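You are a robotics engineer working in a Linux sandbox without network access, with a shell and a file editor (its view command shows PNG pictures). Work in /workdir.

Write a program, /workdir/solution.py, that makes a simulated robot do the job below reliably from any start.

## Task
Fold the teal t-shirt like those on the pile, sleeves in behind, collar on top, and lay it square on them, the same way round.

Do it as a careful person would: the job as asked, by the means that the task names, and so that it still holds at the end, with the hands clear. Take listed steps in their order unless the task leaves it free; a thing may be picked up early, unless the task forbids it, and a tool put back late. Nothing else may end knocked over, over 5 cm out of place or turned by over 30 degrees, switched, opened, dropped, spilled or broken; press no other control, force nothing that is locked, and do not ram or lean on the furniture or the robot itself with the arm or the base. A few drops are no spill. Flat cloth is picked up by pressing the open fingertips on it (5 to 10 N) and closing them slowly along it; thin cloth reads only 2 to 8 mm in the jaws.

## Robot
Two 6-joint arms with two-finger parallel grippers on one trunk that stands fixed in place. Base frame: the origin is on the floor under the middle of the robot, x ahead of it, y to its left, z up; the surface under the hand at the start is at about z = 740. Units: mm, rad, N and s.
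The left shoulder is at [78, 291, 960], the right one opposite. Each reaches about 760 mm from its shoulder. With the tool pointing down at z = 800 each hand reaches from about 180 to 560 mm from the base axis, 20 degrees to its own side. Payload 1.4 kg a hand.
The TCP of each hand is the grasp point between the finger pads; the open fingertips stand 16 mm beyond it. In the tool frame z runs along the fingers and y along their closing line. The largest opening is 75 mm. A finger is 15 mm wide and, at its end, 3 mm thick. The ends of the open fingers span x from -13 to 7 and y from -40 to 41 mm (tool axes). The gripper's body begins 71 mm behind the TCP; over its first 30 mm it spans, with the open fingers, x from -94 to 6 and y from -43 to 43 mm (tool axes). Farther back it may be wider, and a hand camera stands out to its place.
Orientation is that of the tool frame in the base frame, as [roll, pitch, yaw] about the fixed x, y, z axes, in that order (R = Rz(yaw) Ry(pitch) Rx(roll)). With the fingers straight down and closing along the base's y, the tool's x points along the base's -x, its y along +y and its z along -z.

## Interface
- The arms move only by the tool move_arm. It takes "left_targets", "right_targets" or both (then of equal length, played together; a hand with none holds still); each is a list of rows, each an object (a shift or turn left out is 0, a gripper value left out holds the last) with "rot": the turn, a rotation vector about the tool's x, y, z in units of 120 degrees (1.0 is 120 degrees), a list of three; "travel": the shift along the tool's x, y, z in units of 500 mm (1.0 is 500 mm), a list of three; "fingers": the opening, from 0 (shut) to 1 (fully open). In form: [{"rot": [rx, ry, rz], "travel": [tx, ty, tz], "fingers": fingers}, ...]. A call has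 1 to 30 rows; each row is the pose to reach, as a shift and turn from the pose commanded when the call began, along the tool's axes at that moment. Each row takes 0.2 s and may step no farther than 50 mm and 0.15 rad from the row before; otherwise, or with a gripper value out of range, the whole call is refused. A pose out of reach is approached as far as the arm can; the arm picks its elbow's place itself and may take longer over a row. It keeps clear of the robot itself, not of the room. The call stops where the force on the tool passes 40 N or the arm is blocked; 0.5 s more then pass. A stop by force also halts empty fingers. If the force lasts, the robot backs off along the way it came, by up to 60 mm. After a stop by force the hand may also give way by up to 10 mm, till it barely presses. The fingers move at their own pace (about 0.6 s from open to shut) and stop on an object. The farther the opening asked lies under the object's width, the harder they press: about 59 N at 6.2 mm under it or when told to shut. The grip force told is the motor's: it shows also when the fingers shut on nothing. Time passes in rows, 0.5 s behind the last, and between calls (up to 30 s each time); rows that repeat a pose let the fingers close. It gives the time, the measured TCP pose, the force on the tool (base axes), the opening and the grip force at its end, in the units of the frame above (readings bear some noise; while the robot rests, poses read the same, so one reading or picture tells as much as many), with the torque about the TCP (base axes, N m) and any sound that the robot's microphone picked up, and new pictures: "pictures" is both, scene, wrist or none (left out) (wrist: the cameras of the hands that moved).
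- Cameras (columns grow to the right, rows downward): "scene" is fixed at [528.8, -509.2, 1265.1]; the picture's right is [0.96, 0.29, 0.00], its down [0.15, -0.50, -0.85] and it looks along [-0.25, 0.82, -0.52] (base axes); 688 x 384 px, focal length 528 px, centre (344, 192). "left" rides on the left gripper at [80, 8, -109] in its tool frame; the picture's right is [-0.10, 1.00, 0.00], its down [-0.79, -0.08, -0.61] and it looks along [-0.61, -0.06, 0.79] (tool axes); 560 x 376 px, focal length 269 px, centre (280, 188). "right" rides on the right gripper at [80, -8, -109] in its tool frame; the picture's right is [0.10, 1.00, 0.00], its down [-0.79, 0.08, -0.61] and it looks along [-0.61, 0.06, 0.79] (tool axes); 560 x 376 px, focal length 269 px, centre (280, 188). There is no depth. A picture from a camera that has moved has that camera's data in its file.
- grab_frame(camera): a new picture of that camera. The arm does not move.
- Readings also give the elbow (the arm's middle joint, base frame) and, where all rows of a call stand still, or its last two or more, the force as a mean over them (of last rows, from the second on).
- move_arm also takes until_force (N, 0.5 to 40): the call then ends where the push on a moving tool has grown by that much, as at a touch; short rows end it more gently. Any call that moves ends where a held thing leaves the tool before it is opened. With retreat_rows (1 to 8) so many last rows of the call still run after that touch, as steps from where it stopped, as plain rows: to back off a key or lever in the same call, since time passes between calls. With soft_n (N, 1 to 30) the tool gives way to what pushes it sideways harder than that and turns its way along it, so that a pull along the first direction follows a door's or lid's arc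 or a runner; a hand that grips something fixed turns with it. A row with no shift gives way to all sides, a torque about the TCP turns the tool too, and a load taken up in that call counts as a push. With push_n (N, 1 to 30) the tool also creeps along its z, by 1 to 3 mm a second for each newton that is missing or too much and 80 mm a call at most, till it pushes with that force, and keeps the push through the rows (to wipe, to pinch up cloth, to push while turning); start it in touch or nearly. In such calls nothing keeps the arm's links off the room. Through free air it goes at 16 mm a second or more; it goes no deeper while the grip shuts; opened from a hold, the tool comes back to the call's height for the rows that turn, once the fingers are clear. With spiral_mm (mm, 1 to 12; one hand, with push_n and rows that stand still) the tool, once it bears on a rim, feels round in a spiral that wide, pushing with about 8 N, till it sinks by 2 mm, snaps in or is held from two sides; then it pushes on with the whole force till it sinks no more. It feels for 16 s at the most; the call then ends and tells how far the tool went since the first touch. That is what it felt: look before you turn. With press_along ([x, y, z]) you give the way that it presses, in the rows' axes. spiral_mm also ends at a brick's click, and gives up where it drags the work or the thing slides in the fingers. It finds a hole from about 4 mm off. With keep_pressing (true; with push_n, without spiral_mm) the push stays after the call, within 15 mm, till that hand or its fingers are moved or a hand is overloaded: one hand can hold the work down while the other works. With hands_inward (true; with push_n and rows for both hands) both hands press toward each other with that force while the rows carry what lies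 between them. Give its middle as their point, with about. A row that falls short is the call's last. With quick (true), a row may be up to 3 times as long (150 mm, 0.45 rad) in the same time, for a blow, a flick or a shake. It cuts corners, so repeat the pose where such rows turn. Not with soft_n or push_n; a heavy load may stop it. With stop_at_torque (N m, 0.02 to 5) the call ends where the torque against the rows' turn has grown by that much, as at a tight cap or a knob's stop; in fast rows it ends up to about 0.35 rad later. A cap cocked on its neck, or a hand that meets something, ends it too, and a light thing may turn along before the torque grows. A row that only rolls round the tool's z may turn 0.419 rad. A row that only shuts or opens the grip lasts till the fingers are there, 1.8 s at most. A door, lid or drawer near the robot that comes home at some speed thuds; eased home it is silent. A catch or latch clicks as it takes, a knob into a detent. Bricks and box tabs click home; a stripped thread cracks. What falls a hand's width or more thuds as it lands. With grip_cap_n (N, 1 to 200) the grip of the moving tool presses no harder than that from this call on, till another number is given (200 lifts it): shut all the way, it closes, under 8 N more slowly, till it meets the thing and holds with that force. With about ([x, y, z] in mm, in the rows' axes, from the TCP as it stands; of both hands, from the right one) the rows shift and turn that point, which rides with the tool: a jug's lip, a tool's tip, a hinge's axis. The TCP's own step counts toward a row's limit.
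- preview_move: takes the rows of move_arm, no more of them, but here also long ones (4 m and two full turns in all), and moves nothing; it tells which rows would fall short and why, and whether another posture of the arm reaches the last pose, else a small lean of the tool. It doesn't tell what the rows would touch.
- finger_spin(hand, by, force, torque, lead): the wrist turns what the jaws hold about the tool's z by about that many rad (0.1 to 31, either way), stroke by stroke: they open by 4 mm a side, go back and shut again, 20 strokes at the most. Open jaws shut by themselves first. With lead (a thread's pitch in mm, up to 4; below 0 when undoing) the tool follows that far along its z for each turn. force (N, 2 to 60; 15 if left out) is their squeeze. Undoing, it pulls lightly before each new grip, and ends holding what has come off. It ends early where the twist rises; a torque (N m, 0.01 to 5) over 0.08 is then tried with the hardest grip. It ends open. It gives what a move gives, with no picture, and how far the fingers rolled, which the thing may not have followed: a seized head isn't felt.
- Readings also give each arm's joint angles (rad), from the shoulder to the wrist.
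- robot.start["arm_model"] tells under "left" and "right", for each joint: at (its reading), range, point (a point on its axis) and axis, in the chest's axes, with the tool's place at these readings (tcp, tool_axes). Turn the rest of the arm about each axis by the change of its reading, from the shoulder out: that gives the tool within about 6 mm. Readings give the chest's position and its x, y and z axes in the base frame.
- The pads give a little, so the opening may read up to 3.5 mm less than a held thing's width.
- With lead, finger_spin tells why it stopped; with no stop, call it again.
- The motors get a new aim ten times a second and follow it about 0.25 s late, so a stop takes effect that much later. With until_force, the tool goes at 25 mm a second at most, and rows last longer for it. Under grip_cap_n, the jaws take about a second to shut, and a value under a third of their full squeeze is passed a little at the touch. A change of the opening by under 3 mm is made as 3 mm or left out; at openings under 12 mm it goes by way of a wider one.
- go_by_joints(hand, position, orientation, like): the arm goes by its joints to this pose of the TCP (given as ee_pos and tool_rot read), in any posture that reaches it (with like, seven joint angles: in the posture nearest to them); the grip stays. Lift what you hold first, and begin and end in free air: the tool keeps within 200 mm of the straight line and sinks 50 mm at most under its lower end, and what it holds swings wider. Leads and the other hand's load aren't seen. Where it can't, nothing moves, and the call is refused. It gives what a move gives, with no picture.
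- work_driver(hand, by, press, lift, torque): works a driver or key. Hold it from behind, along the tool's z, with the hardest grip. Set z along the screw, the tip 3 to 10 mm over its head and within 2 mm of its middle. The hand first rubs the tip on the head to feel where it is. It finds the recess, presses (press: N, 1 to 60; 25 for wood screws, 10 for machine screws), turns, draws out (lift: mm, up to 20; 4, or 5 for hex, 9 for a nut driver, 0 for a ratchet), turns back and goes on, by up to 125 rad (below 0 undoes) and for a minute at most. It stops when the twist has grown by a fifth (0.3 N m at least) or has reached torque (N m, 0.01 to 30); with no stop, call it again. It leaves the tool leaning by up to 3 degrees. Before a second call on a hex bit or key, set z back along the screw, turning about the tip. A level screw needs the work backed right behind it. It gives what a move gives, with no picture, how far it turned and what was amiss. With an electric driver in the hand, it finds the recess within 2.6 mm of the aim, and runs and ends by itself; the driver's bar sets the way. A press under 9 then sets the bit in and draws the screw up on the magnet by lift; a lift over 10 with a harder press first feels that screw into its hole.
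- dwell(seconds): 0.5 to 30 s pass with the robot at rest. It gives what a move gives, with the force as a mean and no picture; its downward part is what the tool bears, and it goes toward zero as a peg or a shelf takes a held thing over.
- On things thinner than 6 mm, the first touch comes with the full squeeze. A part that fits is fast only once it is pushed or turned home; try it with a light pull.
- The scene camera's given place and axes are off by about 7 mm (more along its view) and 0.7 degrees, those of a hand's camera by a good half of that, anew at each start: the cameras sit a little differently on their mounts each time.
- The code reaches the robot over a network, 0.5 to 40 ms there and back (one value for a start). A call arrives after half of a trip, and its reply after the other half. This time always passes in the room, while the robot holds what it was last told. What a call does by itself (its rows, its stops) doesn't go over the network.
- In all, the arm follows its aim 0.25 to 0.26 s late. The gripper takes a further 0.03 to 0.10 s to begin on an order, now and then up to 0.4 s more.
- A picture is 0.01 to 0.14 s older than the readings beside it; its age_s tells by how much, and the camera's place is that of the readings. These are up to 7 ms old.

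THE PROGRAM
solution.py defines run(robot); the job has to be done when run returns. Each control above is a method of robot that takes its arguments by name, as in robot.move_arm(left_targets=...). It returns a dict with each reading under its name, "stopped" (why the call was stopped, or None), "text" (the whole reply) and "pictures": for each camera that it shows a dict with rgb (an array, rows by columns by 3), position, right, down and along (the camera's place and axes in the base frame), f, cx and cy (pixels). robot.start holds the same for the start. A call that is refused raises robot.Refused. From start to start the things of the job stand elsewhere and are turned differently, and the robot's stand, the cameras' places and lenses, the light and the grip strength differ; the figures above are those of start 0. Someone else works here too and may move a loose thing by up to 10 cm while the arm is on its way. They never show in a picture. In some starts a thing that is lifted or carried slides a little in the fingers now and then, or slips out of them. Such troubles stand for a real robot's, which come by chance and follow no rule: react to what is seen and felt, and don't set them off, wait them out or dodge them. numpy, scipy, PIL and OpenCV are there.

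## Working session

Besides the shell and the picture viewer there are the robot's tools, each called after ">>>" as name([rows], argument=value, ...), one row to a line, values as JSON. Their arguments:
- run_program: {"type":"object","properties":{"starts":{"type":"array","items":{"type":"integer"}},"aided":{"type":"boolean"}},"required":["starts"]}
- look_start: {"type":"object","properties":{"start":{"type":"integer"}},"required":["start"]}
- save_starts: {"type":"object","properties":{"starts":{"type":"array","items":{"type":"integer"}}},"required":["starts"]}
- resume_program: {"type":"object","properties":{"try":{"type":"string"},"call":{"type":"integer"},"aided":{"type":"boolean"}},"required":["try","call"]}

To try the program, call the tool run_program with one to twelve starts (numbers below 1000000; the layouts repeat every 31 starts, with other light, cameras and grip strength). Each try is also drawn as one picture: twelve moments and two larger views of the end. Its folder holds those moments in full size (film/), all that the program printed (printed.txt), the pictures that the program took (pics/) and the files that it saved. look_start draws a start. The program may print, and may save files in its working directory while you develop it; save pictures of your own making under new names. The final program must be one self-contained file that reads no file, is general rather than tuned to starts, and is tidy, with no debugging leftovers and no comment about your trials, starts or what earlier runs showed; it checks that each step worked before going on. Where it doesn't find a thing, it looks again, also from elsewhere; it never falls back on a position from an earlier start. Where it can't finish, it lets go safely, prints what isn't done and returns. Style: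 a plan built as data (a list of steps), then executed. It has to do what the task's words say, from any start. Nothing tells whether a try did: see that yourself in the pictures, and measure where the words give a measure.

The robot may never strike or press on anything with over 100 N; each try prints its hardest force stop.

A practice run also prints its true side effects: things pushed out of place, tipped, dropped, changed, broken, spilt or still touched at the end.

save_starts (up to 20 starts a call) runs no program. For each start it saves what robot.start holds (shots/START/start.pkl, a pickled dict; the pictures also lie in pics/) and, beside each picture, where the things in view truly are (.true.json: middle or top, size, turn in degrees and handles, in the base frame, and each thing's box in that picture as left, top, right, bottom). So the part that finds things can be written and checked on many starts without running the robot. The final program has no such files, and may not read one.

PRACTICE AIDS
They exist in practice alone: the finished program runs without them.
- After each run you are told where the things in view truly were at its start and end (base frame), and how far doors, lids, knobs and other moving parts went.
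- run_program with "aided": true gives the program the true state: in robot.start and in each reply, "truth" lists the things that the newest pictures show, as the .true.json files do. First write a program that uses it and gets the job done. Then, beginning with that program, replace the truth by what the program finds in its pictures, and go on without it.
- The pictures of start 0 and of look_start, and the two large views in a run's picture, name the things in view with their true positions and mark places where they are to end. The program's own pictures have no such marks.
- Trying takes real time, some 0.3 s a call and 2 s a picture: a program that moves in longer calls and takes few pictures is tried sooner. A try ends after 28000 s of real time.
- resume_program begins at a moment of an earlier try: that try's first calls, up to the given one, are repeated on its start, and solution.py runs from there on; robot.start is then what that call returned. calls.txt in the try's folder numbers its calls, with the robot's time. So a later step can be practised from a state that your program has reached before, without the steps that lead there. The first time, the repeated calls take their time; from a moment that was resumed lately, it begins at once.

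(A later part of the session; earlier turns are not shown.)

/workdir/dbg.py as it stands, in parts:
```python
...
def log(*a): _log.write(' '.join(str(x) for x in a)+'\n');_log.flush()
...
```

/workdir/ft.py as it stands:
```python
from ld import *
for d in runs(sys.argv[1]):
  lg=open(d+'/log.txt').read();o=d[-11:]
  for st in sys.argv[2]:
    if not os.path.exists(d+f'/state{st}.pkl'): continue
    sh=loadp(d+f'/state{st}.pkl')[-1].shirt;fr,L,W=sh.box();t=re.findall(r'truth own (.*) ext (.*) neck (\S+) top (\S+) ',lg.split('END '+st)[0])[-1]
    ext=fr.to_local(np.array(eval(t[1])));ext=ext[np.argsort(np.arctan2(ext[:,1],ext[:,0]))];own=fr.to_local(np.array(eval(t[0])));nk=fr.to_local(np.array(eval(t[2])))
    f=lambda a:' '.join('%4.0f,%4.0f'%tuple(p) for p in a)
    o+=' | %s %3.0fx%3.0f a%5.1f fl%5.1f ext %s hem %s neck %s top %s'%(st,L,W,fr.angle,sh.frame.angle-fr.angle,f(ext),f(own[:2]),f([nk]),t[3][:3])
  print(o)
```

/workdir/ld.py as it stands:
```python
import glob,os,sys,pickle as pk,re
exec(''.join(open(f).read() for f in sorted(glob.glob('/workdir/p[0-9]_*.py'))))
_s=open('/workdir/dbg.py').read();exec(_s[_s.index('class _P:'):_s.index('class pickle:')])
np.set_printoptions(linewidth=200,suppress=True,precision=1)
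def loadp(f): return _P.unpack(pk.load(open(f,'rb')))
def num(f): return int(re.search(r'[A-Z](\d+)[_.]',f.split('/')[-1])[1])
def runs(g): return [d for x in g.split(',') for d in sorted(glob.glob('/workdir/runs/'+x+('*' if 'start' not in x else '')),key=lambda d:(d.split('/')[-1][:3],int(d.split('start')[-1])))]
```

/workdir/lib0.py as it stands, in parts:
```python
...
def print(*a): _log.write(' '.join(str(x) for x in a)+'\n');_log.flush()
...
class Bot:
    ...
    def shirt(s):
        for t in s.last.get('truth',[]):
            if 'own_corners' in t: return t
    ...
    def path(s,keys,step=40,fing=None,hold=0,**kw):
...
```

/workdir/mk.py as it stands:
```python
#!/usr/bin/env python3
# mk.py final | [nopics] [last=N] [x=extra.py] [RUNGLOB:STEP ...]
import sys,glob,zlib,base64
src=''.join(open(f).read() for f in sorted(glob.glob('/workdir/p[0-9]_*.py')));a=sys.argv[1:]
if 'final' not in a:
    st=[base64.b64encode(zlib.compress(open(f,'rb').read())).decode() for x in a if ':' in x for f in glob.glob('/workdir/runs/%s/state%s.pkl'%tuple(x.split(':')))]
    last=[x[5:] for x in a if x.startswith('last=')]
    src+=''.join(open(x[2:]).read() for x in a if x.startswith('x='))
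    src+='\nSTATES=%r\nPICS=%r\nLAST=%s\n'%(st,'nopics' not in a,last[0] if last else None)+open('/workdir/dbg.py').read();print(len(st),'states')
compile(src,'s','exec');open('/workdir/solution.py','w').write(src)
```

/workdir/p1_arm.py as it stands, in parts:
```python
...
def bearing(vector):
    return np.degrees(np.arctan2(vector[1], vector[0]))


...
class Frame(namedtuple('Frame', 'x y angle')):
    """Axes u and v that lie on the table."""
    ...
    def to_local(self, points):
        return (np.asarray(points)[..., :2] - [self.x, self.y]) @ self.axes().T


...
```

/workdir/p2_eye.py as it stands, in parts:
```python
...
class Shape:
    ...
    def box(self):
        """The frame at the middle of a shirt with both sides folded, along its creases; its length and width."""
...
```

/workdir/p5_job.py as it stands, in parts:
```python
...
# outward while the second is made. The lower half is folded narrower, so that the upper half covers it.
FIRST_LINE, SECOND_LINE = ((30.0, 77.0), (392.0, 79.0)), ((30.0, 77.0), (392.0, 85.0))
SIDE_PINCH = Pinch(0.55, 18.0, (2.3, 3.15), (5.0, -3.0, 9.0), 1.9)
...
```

View /workdir/pics/m.png

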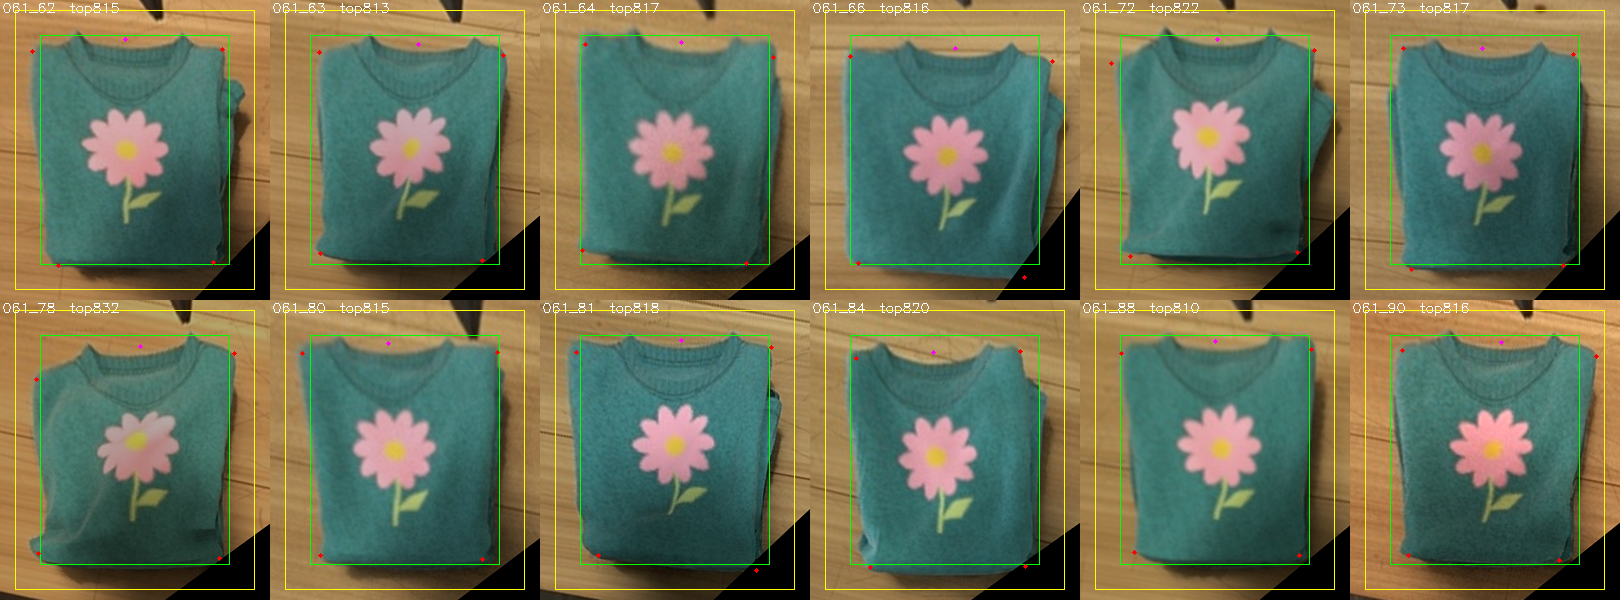

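```bash
cd /workdir; python3 tv.py '061_start62,061_start66,061_start72,061_start81,061_start84,061_start88' EFG 1.5; python3 ft.py 061 EFG
```

```text
061_start62 | E 436x161 a  2.4 fl  0.7 ext -216, -86  199, -78  220,  66 -217,  80 hem -220,  11 -221, -17 neck  207,  12 top 764 | F 245x180 a  3.9 fl -1.3 ext -121, -75   92, -95  106,  90 -108,  85 hem   65,  30   55, -77 neck  108,   4 top 776 | G 239x182 a  5.6 fl  0.2 ext -118, -74   95, -90  101,  99 -108,  84 hem   67,  35   57, -76 neck  109,   7 top 774
061_start63 | E 440x158 a -2.0 fl  3.0 ext -215, -80  194, -84  196,  80 -220,  89 hem -225,  19 -218,  -5 neck  202,  -7 top 767 | F 242x171 a -1.3 fl  1.5 ext -121, -73  100, -86   92,  87 -113,  80 hem   64,  33   62, -22 neck  103,  -3 top 775 | G 235x168 a  8.3 fl  0.9 ext -117, -74  101, -89   94,  85 -109,  78 hem   73,  38   68, -22 neck  105,  -5 top 774
061_start64 | E 437x167 a -2.2 fl -0.9 ext -213, -78  200, -84  199,  86 -222,  89 hem -223,  18 -220, -31 neck  205,   7 top 769 | F 238x186 a  0.2 fl -3.5 ext -121, -72   95, -91   89,  97 -107,  88 hem   24,  36   54, -40 neck   98,  -1 top 780 | G 235x183 a  7.9 fl -0.3 ext -120, -69   96, -91   93,  95 -105,  88 hem   28,  39   58, -42 neck  100,  -3 top 779
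061_start66 | E 438x166 a -0.4 fl  1.3 ext -212, -88  202, -86  195,  87 -220,  84 hem -222,  20 -219, -29 neck  206,   5 top 764 | F 248x189 a  0.6 fl -5.1 ext -121, -80   98, -92   92,  98 -116,  85 hem   49,  38   48, -57 neck  102,  -3 top 776 | G 244x189 a  1.0 fl -6.6 ext -114, -85  103, -89   91, 105 -116,  83 hem   48,  43   53, -55 neck  105,   0 top 778
061_start72 | E 442x160 a  2.0 fl  0.6 ext -222, -83  185, -86  177,  91 -229,  74 hem -216,   3 -222, -10 neck  195,   4 top 779 | F 240x181 a -1.2 fl -0.2 ext -109, -85   85, -99   82,  93 -113,  82 hem    1, -12   16, -42 neck   98,  -4 top 786 | G 245x180 a  4.2 fl -2.6 ext -110, -75   83, -96   84,  97 -109,  93 hem    6,  -5   19, -38 neck   97,  -0 top 785
061_start73 | E 437x162 a  3.0 fl -0.5 ext -219, -80  201, -78  199,  90 -218,  82 hem -221,  13 -219, -15 neck  202,  12 top 765 | F 243x174 a  2.6 fl  2.4 ext -111, -83   90, -89   99,  88 -122,  73 hem   27,  27   28, -35 neck  101,   8 top 780 | G 240x175 a  5.5 fl  2.6 ext -110, -84   89, -90   97,  87 -120,  74 hem   26,  27   29, -35 neck  100,   7 top 778
061_start78 | E 438x161 a  0.9 fl -2.6 ext -216, -72  191, -90  186,  73 -227,  59 hem -216, -11 -196,  11 neck  196,  -7 top 783 | F 242x180 a -1.7 fl -1.9 ext -111, -92  103, -89   71,  93 -114,  88 hem   45,  14   56, -12 neck  102,  -2 top 791 | G 240x179 a 11.8 fl -1.4 ext -113, -87   96, -96   76,  92 -112,  91 hem   50,  20   62, -10 neck  101,  -6 top 786
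061_start80 | E 436x166 a  3.7 fl  0.9 ext -214, -81  198, -83  201,  90 -218,  83 hem -221,  18 -218, -24 neck  208,  11 top 768 | F 240x177 a  5.1 fl  0.3 ext -120, -74   99, -88  103,  89 -108,  86 hem   76,  33   43, -35 neck  107,  11 top 777 | G 238x177 a  8.9 fl  0.2 ext -118, -71  100, -86  100,  94 -108,  87 hem   72,  36   46, -32 neck  107,  12 top 771
061_start81 | E 435x164 a -1.7 fl  0.1 ext -215, -92  201, -91  198,  78 -221,  79 hem -223,  11 -219, -22 neck  204, -11 top 764 | F 248x180 a  0.6 fl  2.1 ext -121, -84  104,-101   94,  92 -113,  71 hem   53,  38   47, -55 neck  110, -12 top 776 | G 244x181 a  4.1 fl  4.9 ext -121, -84  109, -98   94,  96 -111,  72 hem   55,  47   51, -53 neck  112,  -9 top 778
061_start84 | E 439x162 a  3.7 fl  0.3 ext -219, -79  203, -75  201,  82 -214,  93 hem -222,  28 -223, -16 neck  207,   3 top 766 | F 244x175 a  9.0 fl -0.7 ext -116, -81  101, -82  104,  77 -115,  74 hem   65,  42   39, -30 neck  103,  -2 top 780 | G 242x178 a  8.4 fl -0.5 ext -120, -80   94, -89  106,  69 -115,  76 hem   66,  42   40, -34 neck  102, -10 top 779
061_start88 | E 436x160 a  2.1 fl -0.4 ext -216, -84  192, -86  197,  91 -216,  86 hem -220,  12 -223, -16 neck  201,  -1 top 765 | F 245x173 a  2.0 fl -2.0 ext -120, -77   90, -93   91,  94 -119,  82 hem   42,  28   37, -17 neck   97,   3 top 778 | G 240x171 a  7.5 fl -2.6 ext -116, -80   92, -91   93,  86 -118,  79 hem   45,  32   40, -16 neck   96,   2 top 777
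061_start90 | E 437x160 a -1.1 fl  2.6 ext -216, -82  202, -82  192,  85 -220,  84 hem -225,  26 -218, -11 neck  203,  -3 top 768 | F 238x176 a  1.2 fl  0.2 ext -121, -72   99, -95   90,  92 -110,  78 hem   73,  42   61, -34 neck  105,  -6 top 778 | G 232x175 a 10.5 fl -0.4 ext -117, -71   98, -95   94,  88 -107,  79 hem   78,  45   68, -35 neck  104,  -7 top 777
```

View /workdir/pics/m.png

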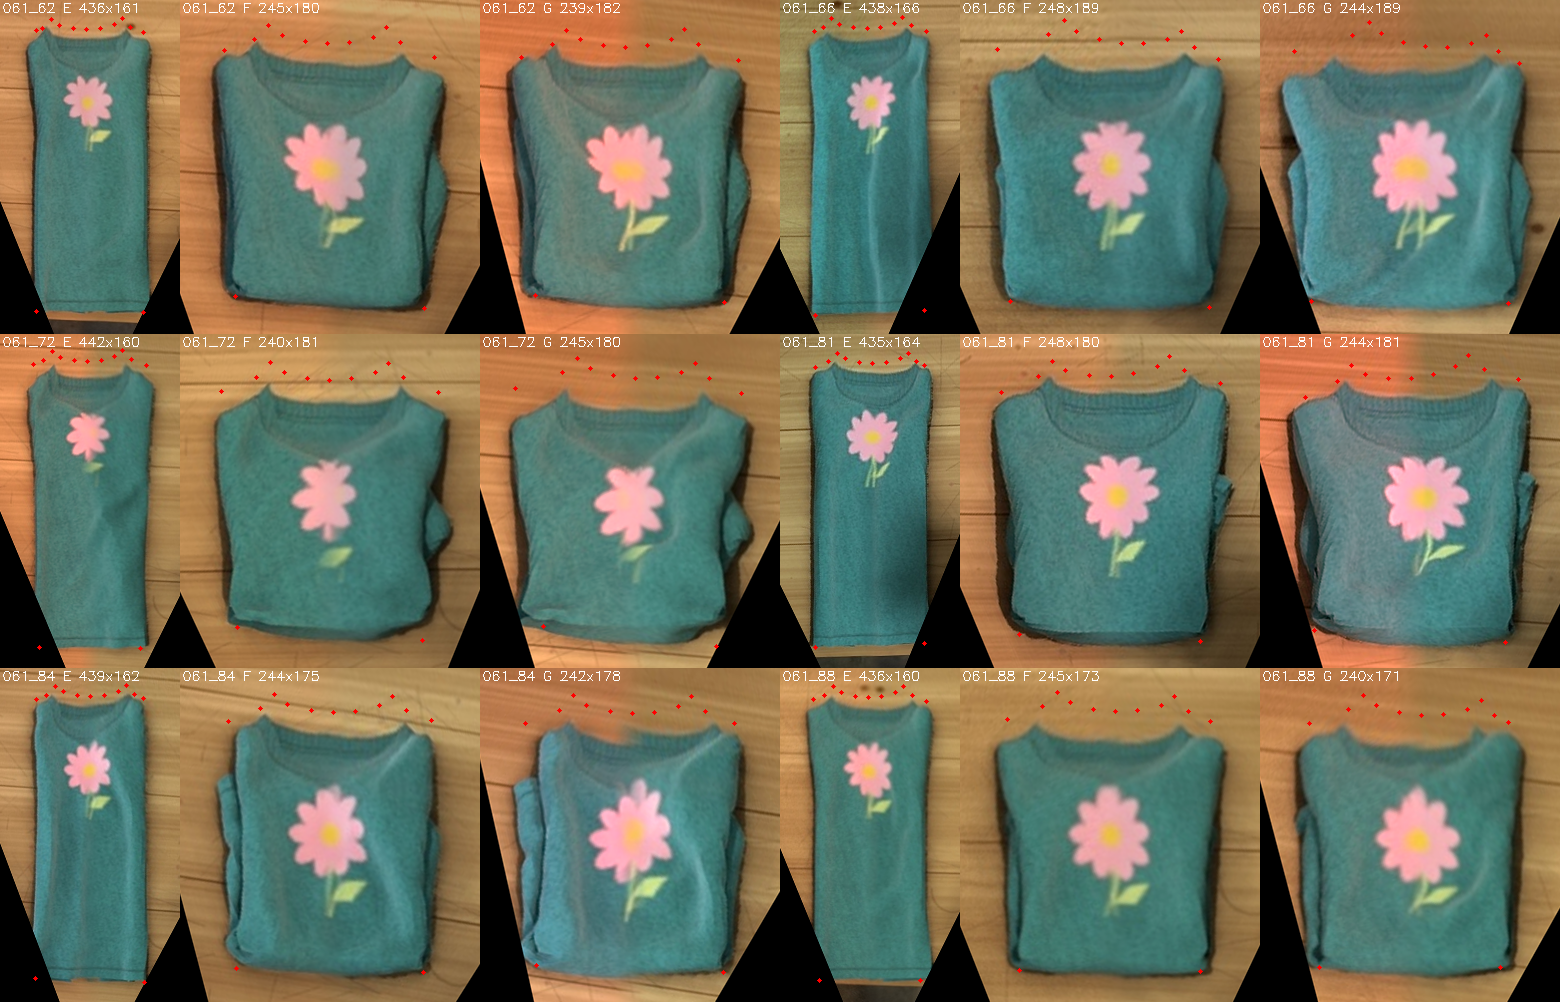

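```bash
cd /workdir; ls runs/061_start62 | grep -v -E '\.jpg|fit_|state' ; cat shots/0/pics/*scene*.true.json | head -c 2500; echo; python3 ft.py 061 J; grep -A22 'STEP F' runs/061_start62/log.txt | cut -c1-220
```

```text
calls.txt
film
film.png
log.txt
pics
printed.txt
solution.py
{"time_s": 0.0, "things": [{"name": "teal t-shirt", "centre": [488.0, 23.0, 742.0], "corners": [[236.0, 156.0, 742.0], [282.0, -174.0, 742.0], [637.0, -211.0, 743.0], [567.0, 289.0, 743.0]], "top_z": 749.0, "own_corners": [[236.0, 156.0, 742.0], [282.0, -174.0, 742.0], [637.0, -211.0, 743.0], [567.0, 289.0, 743.0]], "lies_open": 1.0, "neck": [689.0, 51.0, 742.0], "box": [236, 221, 619, 384]}, {"name": "folded teal t-shirt", "centre": [380.0, -452.0, 771.0], "size": [189.0, 229.0, 21.0], "yaw": -90.0, "tilt": 0, "foot_top_z": [761.0, 782.0]}, {"name": "folded teal t-shirt", "centre": [390.0, -449.0, 750.0], "size": [189.0, 229.0, 21.0], "yaw": -92.0, "tilt": 0, "foot_top_z": [738.0, 762.0]}]}
061_start62 | J 235x183 a  6.2 fl  0.0 ext -117, -80   97, -90   95, 100 -119,  75 hem   70,  36   76, -85 neck  107,   7 top 815
061_start63 | J 229x174 a  6.8 fl -3.7 ext -114, -81   92, -93   88,  91 -113,  81 hem   79,  31   76, -21 neck   99,  -8 top 813
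061_start64 | J 228x187 a  8.5 fl -3.6 ext -116, -77   92, -95   96,  93 -109,  88 hem   91,  51   69, -52 neck  103,  -3 top 817
061_start66 | J 235x198 a -3.6 fl  0.1 ext -118, -87   99, -98   88, 104 -118,  80 hem   84,  61   78, -80 neck  105,  -0 top 816
061_start72 | J 236x188 a  4.2 fl  1.8 ext -108, -86   95, -94   72, 108 -120,  80 hem   60,   1   75, -73 neck  101,   4 top 822
061_start73 | J 237x181 a  5.4 fl  0.2 ext -116, -78   94, -90  101,  80 -119,  74 hem   74,  35   81, -49 neck  101,   1 top 817
061_start78 | J 233x182 a 11.6 fl -6.7 ext -116, -89   89,-102   61,  96 -112,  92 hem   54,  22   68,  -7 neck   95,  -8 top 832
061_start80 | J 233x184 a 13.5 fl -1.7 ext -116, -78   91, -98   95,  96 -108,  84 hem   86,  33   83, -84 neck  103,  10 top 815
061_start81 | J 232x192 a  8.5 fl -0.0 ext -126, -90   98,-100   88,  95 -115,  68 hem   73,  71   57, -56 neck  102,  -9 top 818
061_start84 | J 232x182 a 13.7 fl -2.2 ext -113, -80  101, -77   96,  87 -113,  75 hem   85,  45   79, -46 neck  101,  10 top 820
061_start88 | J 231x179 a  9.5 fl -0.3 ext -114, -80   91, -94   90,  96 -110,  85 hem   76,  36   83, -29 neck  100,   2 top 810
061_start90 | J 230x180 a  9.0 fl  2.1 ext -112, -74   93,-104   92,  90 -112,  77 hem   84,  44   83, -37 neck  104,  -9 top 816
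STEP F fold the lower half behind
   c36 t93   | l 420,49,843,-88,35,-0 lag -1,-2,3,-0,0,-0 F-3,2,-1 g47.1 | r 424,-78,840,93,35,-0 lag -3,-2,1,0,0,-0 F-5,-2,0 g47.1
   c37 t94 [F0]  | l 422,48,791,-88,35,0 lag 1,-3,7,-0,0,0 F0,0,1 g47.1 | r 428,-75,786,93,35,-1 lag 1,1,3,0,0,-1 F0,0,1 g47.1
  undisturbed True
   c38 t96   | l 419,51,760,-88,35,-0 lag -1,-3,5,-0,0,-0 F1,1,2 g47.1 | r 426,-78,761,92,35,1 lag 0,-1,3,0,0,-0 F-2,-1,1 g47.1
   c39 t97   | l 427,43,748,-88,38,0 lag 5,-11,29,-0,3,0 F-4,3,13 g46.2 | r 435,-70,746,92,36,-1 lag 8,5,25,-0,2,-1 F-2,-4,12 g46.2
   c40 t99   | l 431,38,748,-88,39,1 lag 10,-15,29,-0,4,1 F-3,2,11 g4.0 | r 439,-63,746,92,38,-2 lag 13,11,25,0,4,-2 F-1,-2,8 g3.7
   c41 t102   | l 556,59,898,-87,36,2 lag -0,-3,4,0,-0,0 F-10,2,-3 g4.0 | r 559,-69,899,92,37,-3 lag -2,3,2,0,-0,-0 F-8,-1,-2 g3.7
   c42 t104   | l 358,53,876,-88,35,14 lag 1,-0,0,-0,0,-1 F4,-2,-0 g4.0 | r 361,-78,877,92,35,-14 lag -1,3,-2,0,0,1 F6,2,-0 g3.7
   c43 t106   | l 286,46,755,-85,32,24 lag 4,-5,6,0,2,1 F-2,3,4 g3.7 | r 288,-81,758,90,34,-21 lag 2,3,6,-0,1,-1 F-1,-1,2 g3.7
   c44 t112   | l 287,44,756,-85,32,24 lag 5,-7,8,0,2,1 F0,0,2 g22.6 | r 286,-82,756,91,33,-20 lag -0,2,3,0,0,-0 F-1,-1,2 g22.6
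   c45 t113   | l 270,66,772,-84,25,17 lag -0,1,-1,-1,-1,0 F-2,-1,-4 g22.6 | r 278,-100,775,90,33,-17 lag 0,0,-0,-0,-0,0 F2,2,-4 g22.6
   c46 t115   | l 273,66,859,-85,30,22 lag 2,1,-3,0,-0,-1 F0,1,-2 g22.6 | r 275,-103,863,90,32,-19 lag -3,-2,-3,-0,-0,1 F-0,-1,-3 g22.6
   c47 t116 [F1]  | l 297,142,1026,-61,19,0 lag -2,-2,-3,-1,-0,0 F-4,1,-3 g75.0 | r 298,-168,1027,60,19,-0 lag -0,0,-2,0,-0,-0 F-4,-1,-3 g75.0
  locate 3 [ 70.5 -22.3   2.7 204.8  77.8  92.7 197.6  92.6  96.8] m0.89 box [394.  -11.9   3.9 244.9 179.9]
  truth own [[457, 22, 744], [454, -85, 745], [423, 45, 750], [441, -65, 751]] ext [[280, 65], [278, -95], [492, -100], [494, 85]] neck 501,-1,742 top 776.0 | piles 380,-452,0 390,-449,-2
  END F call 47 real 637
STEP G slide the folded shirt ahead
   c48 t119   | l 376,379,982,-20,15,-0 lag -4,-1,2,-0,-0,-0 F-5,-2,-3 g75.0
   c49 t121   | r 363,-12,843,29,16,0 lag 3,2,4,0,1,0 F-3,-3,0 g75.0
   c50 t122 [G0]  | r 362,-11,787,29,16,0 lag 3,4,4,0,1,0 F0,0,1 g75.0
  undisturbed False
   c51 t123   | r 356,-17,861,29,14,-0 lag -3,-3,-9,0,-1,-0 F0,-0,-1 g75.0
```

```bash
cd /workdir; python3 mont.py 4 420 $(for s in 62 66; do for n in 2 3 4 5; do ls runs/061_start$s/F${n}_scene.jpg; done; done) $(for s in 62 66; do for n in 2 3 4 5; do ls runs/061_start$s/F${n}_right.jpg; done; done); cat mont.py; cat crop.py
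```

```text
import sys
from PIL import Image,ImageDraw
def mont(files,out,cols=3,w=460):
    ims=[]
    for f in files:
        i=Image.open(f).convert('RGB');h=int(w*376/560);i=i.resize((w,int(w*i.height/i.width)),Image.LANCZOS)
        c=Image.new('RGB',(w,max(h,i.height)));c.paste(i,(0,0));ImageDraw.Draw(c).text((3,3),f.split('/')[-1],fill=(255,255,0));ims.append(c)
    h=max(i.height for i in ims)
    o=Image.new('RGB',(w*cols,h*((len(ims)+cols-1)//cols)))
    for k,i in enumerate(ims): o.paste(i,(k%cols*w,k//cols*h))
    o.save(out)
if __name__=='__main__':
    mont(sys.argv[3:],'/workdir/pics/m.png',int(sys.argv[1]),int(sys.argv[2]))
import sys
from PIL import Image,ImageDraw
def crop(items,cols,W=620):
    ims=[]
    for f,box in items:
        i=Image.open(f).convert('RGB').crop(box);i=i.resize((W,int(W*i.height/i.width)),Image.BICUBIC);ImageDraw.Draw(i).text((3,3),f[5:],fill=(255,255,0));ims.append(i)
    h=max(i.height for i in ims);o=Image.new('RGB',(W*cols,h*((len(ims)+cols-1)//cols)))
    for k,i in enumerate(ims): o.paste(i,(k%cols*W,k//cols*h))
    o.save('/workdir/pics/m.png')ls: cannot access 'runs/061_start62/F2_scene.jpg': No such file or directory
ls: cannot access 'runs/061_start62/F3_scene.jpg': No such file or directory
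ls: cannot access 'runs/061_start62/F4_scene.jpg': No such file or directory
ls: cannot access 'runs/061_start62/F5_scene.jpg': No such file or directory
ls: cannot access 'runs/061_start66/F2_scene.jpg': No such file or directory
ls: cannot access 'runs/061_start66/F3_scene.jpg': No such file or directory
ls: cannot access 'runs/061_start66/F4_scene.jpg': No such file or directory
ls: cannot access 'runs/061_start66/F5_scene.jpg': No such file or directory
ls: cannot access 'runs/061_start62/F2_right.jpg': No such file or directory
ls: cannot access 'runs/061_start62/F3_right.jpg': No such file or directory
ls: cannot access 'runs/061_start62/F4_right.jpg': No such file or directory
ls: cannot access 'runs/061_start62/F5_right.jpg': No such file or directory
ls: cannot access 'runs/061_start66/F2_right.jpg': No such file or directory
ls: cannot access 'runs/061_start66/F3_right.jpg': No such file or directory
ls: cannot access 'runs/061_start66/F4_right.jpg': No such file or directory
ls: cannot access 'runs/061_start66/F5_right.jpg': No such file or directory
Traceback (most recent call last):
  File "/workdir/mont.py", line 13, in <module>
    mont(sys.argv[3:],'/workdir/pics/m.png',int(sys.argv[1]),int(sys.argv[2]))
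    ~~~~^^^^^^^^^^^^^^^^^^^^^^^^^^^^^^^^^^^^^^^^^^^^^^^^^^^^^^^^^^^^^^^^^^^^^^
  File "/workdir/mont.py", line 8, in mont
    h=max(i.height for i in ims)
ValueError: max() iterable argument is empty
```

View /workdir/pics/m.png

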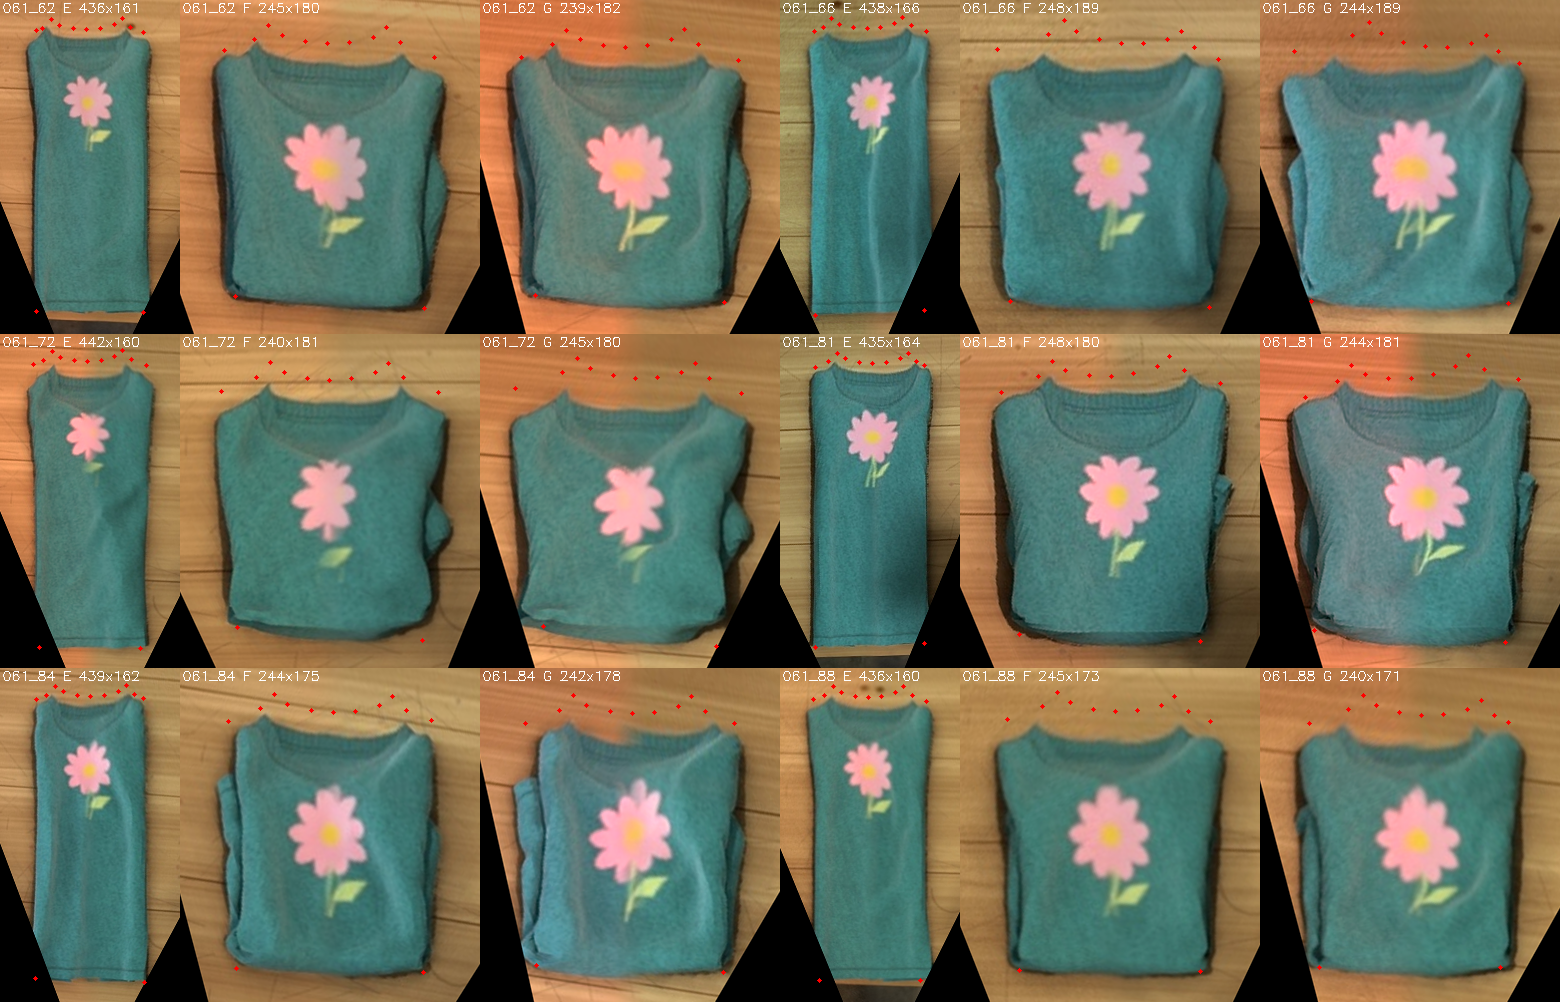

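```bash
cd /workdir; cat > z12.py <<'E'
from ld import *
R=[]
for d in runs(sys.argv[1]):
    lg=open(d+'/log.txt').read()
    if not os.path.exists(d+'/stateF.pkl'): continue
    first=loadp(d+'/stateD.pkl')[-1].shirt.lay.folded[0];o={1:[],-1:[]}
    for st in 'EFJ':
        if not os.path.exists(d+f'/state{st}.pkl') or 'END '+st not in lg:
            for s in o: o[s]+=[np.nan]*4
            continue
        t=re.findall(r'truth own (.*) ext (.*) neck (\S+) top (\S+) ',lg.split('END '+st)[0])[-1]
        sh=loadp(d+f'/state{st}.pkl')[-1].shirt;fr=sh.box()[0];ext=np.array(eval(t[1]),float);e=fr.to_local(ext);ext=ext[np.argsort(np.arctan2(e[:,1],e[:,0]))]
        near=(ext[0]+ext[3])/2;neck=np.array(eval(t[2]))[:2];far=(ext[1]+ext[2])/2
        fr=Frame(*(near+far)/2,bearing(far-near));own=fr.to_local(np.array(eval(t[0])));e=fr.to_local(ext)
        for s,k in((1,0),(-1,1)): o[s]+=[own[k,0],s*own[k,1],(e[3,1]-e[0,1])/2,(e[2,1]-e[1,1])/2]
    for s in o: R.append((d[-11:],s,int(s==first),*o[s]))
for r in sorted(R,key=lambda r:r[4]): print(r[0],'LR'[r[1]<0],'first ' if r[2] else 'second',' | '.join('hem %4.0f,%3.0f near %3.0f far %3.0f'%r[3+4*i:7+4*i] for i in range(3)))
A=np.array([r[1:] for r in R],float)
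for s in(1,-1):
  for f in(1,0): m=(A[:,0]==s)&(A[:,1]==f);print(s,f,m.sum(),np.nanmean(A[m,2:],0))
E
python3 z12.py 060,061
```

```text
061_start78 R second hem -180,-18 near  66 far  82 | hem   68, 13 near  90 far  91 | hem   87,  4 near  90 far  98
061_start78 L first  hem -199, -5 near  66 far  82 | hem   58, 13 near  90 far  91 | hem   73, 25 near  90 far  98
061_start72 R first  hem -200,  5 near  78 far  88 | hem   30, 40 near  83 far  96 | hem   86, 79 near  83 far 102
061_start72 L second hem -194,  8 near  78 far  88 | hem   15, -9 near  83 far  96 | hem   75, -5 near  83 far 102
061_start63 R second hem -206, 10 near  84 far  82 | hem   73, 23 near  77 far  87 | hem   87, 20 near  81 far  92
061_start88 L second hem -209, 10 near  85 far  88 | hem   56, 27 near  80 far  93 | hem   86, 35 near  82 far  95
061_start73 L second hem -211, 12 near  81 far  84 | hem   39, 29 near  78 far  88 | hem   84, 40 near  76 far  85
061_start90 R second hem -208, 12 near  83 far  83 | hem   72, 33 near  75 far  93 | hem   94, 30 near  75 far  97
061_start64 L first  hem -215, 13 near  83 far  85 | hem   34, 31 near  80 far  94 | hem   99, 51 near  82 far  94
061_start62 R first  hem -217, 14 near  83 far  72 | hem   65, 76 near  80 far  92 | hem   84, 89 near  78 far  95
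060_start40 R second hem -208, 14 near  85 far  83 | hem   37, 27 near  80 far  93 | hem   97, 27 near  77 far  98
061_start62 L second hem -217, 14 near  83 far  72 | hem   72, 31 near  80 far  92 | hem   82, 32 near  78 far  95
060_start57 L second hem -205, 14 near  84 far  93 | hem   63, 26 near  83 far 101 | hem   87, 20 near  85 far 103
061_start63 L first  hem -214, 15 near  84 far  82 | hem   74, 32 near  77 far  87 | hem   90, 32 near  81 far  92
060_start38 L first  hem -214, 15 near  82 far  89 | hem   73, 15 near  82 far  95 | hem   87, 28 near  77 far 101
060_start59 L first  hem -211, 15 near  82 far  89 | hem   57, 41 near  76 far 100 | hem  102, 56 near  77 far 105
061_start81 R second hem -210, 16 near  85 far  84 | hem   55, 50 near  78 far  97 | hem   69, 52 near  79 far  97
061_start73 R first  hem -210, 16 near  81 far  84 | hem   38, 33 near  78 far  88 | hem   92, 44 near  76 far  85
061_start80 L second hem -213, 17 near  82 far  87 | hem   81, 31 near  80 far  89 | hem   95, 34 near  81 far  97
060_start44 L second hem -205, 17 near  83 far  95 | hem   73, 42 near  87 far  98 | hem   84, 47 near  88 far 103
061_start81 L first  hem -214, 17 near  85 far  84 | hem   62, 42 near  78 far  97 | hem   90, 74 near  79 far  97
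060_start47 L first  hem -214, 17 near  84 far  88 | hem   50, 22 near  76 far  93 | hem   97, 52 near  84 far 100
061_start88 R first  hem -212, 18 near  85 far  88 | hem   52, 18 near  80 far  93 | hem   94, 30 near  82 far  95
060_start38 R second hem -208, 19 near  82 far  89 | hem   48, 63 near  82 far  95 | hem   78, 87 near  77 far 101
060_start48 L first  hem -211, 19 near  81 far  89 | hem   33, 22 near  79 far  94 | hem   94, 27 near  85 far  99
060_start53 L second hem -208, 20 near  87 far  91 | hem   52, 31 near  85 far  95 | hem   89, 44 near  86 far  98
060_start44 R first  hem -206, 20 near  83 far  95 | hem   64, 48 near  87 far  98 | hem   85, 46 near  88 far 103
060_start45 R first  hem -207, 20 near  87 far  91 | hem   47, 32 near  83 far  92 | hem  100, 57 near  84 far  96
060_start40 L first  hem -212, 21 near  85 far  83 | hem   67, 45 near  80 far  93 | hem   97, 76 near  77 far  98
061_start84 L second hem -215, 21 near  86 far  78 | hem   71, 45 near  77 far  79 | hem   93, 40 near  78 far  82
060_start34 R first  hem -206, 21 near  87 far  91 | hem   64, 40 near  85 far  98 | hem   93, 74 near  88 far 108
060_start53 R first  hem -207, 21 near  87 far  91 | hem   64, 46 near  85 far  95 | hem   77, 45 near  86 far  98
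060_start47 R second hem -209, 22 near  84 far  88 | hem   57, 62 near  76 far  93 | hem   87, 38 near  84 far 100
060_start55 L first  hem -211, 22 near  89 far  85 | hem   45, 19 near  81 far  85 | hem   93, 16 near  82 far  92
061_start66 L first  hem -213, 22 near  86 far  86 | hem   60, 35 near  83 far  95 | hem   98, 58 near  84 far 101
061_start84 R first  hem -216, 23 near  86 far  78 | hem   45, 27 near  77 far  79 | hem   85, 50 near  78 far  82
060_start48 R second hem -208, 23 near  81 far  89 | hem   68, 66 near  79 far  94 | hem   89, 78 near  85 far  99
060_start57 R first  hem -206, 23 near  84 far  93 | hem   59, 38 near  83 far 101 | hem   84, 73 near  85 far 103
060_start50 L first  hem -213, 24 near  90 far  85 | hem   55, 30 near  81 far  94 | hem   97, 52 near  86 far 104
060_start45 L second hem -209, 24 near  87 far  91 | hem   33, 51 near  83 far  92 | hem   93, 56 near  84 far  96
061_start80 R first  hem -209, 24 near  82 far  87 | hem   51, 37 near  80 far  89 | hem   94, 83 near  81 far  97
061_start90 L first  hem -214, 25 near  83 far  83 | hem   82, 43 near  75 far  93 | hem   92, 51 near  75 far  97
060_start55 R second hem -209, 25 near  89 far  85 | hem   38, 37 near  81 far  85 | hem   90, 62 near  82 far  92
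060_start34 L second hem -207, 26 near  87 far  91 | hem   74, 44 near  85 far  98 | hem   90, 41 near  88 far 108
061_start66 R second hem -210, 27 near  86 far  86 | hem   59, 60 near  83 far  95 | hem   87, 83 near  84 far 101
060_start59 R second hem -201, 27 near  82 far  89 | hem   76, 35 near  76 far 100 | hem  100, 40 near  77 far 105
060_start50 R second hem -213, 30 near  90 far  85 | hem   70, 62 near  81 far  94 | hem   87, 51 near  86 far 104
061_start64 R second hem -210, 37 near  83 far  85 | hem   66, 44 near  80 far  94 | hem   80, 52 near  82 far  94
1 1 13 [-211.9   17.1   83.2   85.5   57.7   30.    79.9   93.1   93.1   46.1   81.6   98.5]
1 0 11 [-208.4   16.6   83.8   87.2   57.2   31.6   81.9   92.8   87.    34.9   82.6   96.7]
-1 1 11 [-208.8   18.8   83.8   87.2   52.6   39.5   81.9   92.8   88.4   60.9   82.6   96.7]
-1 0 13 [-206.1   18.6   83.2   85.5   60.6   44.3   79.9   93.1   87.3   48.    81.6   98.5]
```

```bash
cd /workdir; sed -i 's/FIRST_LINE, SECOND_LINE = ((30.0, 77.0), (392.0, 79.0)), ((30.0, 77.0), (392.0, 85.0))/FIRST_LINE, SECOND_LINE = ((30.0, 70.0), (392.0, 79.0)), ((30.0, 71.0), (392.0, 85.0))/' p5_job.py; grep -n "FIRST_LINE, SECOND" p5_job.py; ./mk.py nopics; mkdir -p /tmp/d; G=1 OMP_NUM_THREADS=1 timeout 500 python3 dry.py 0 22 | tail -5; grep -c TIGHT /tmp/d/log.txt
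```

```text
224:FIRST_LINE, SECOND_LINE = ((30.0, 70.0), (392.0, 79.0)), ((30.0, 71.0), (392.0, 85.0))
0 states
0
```

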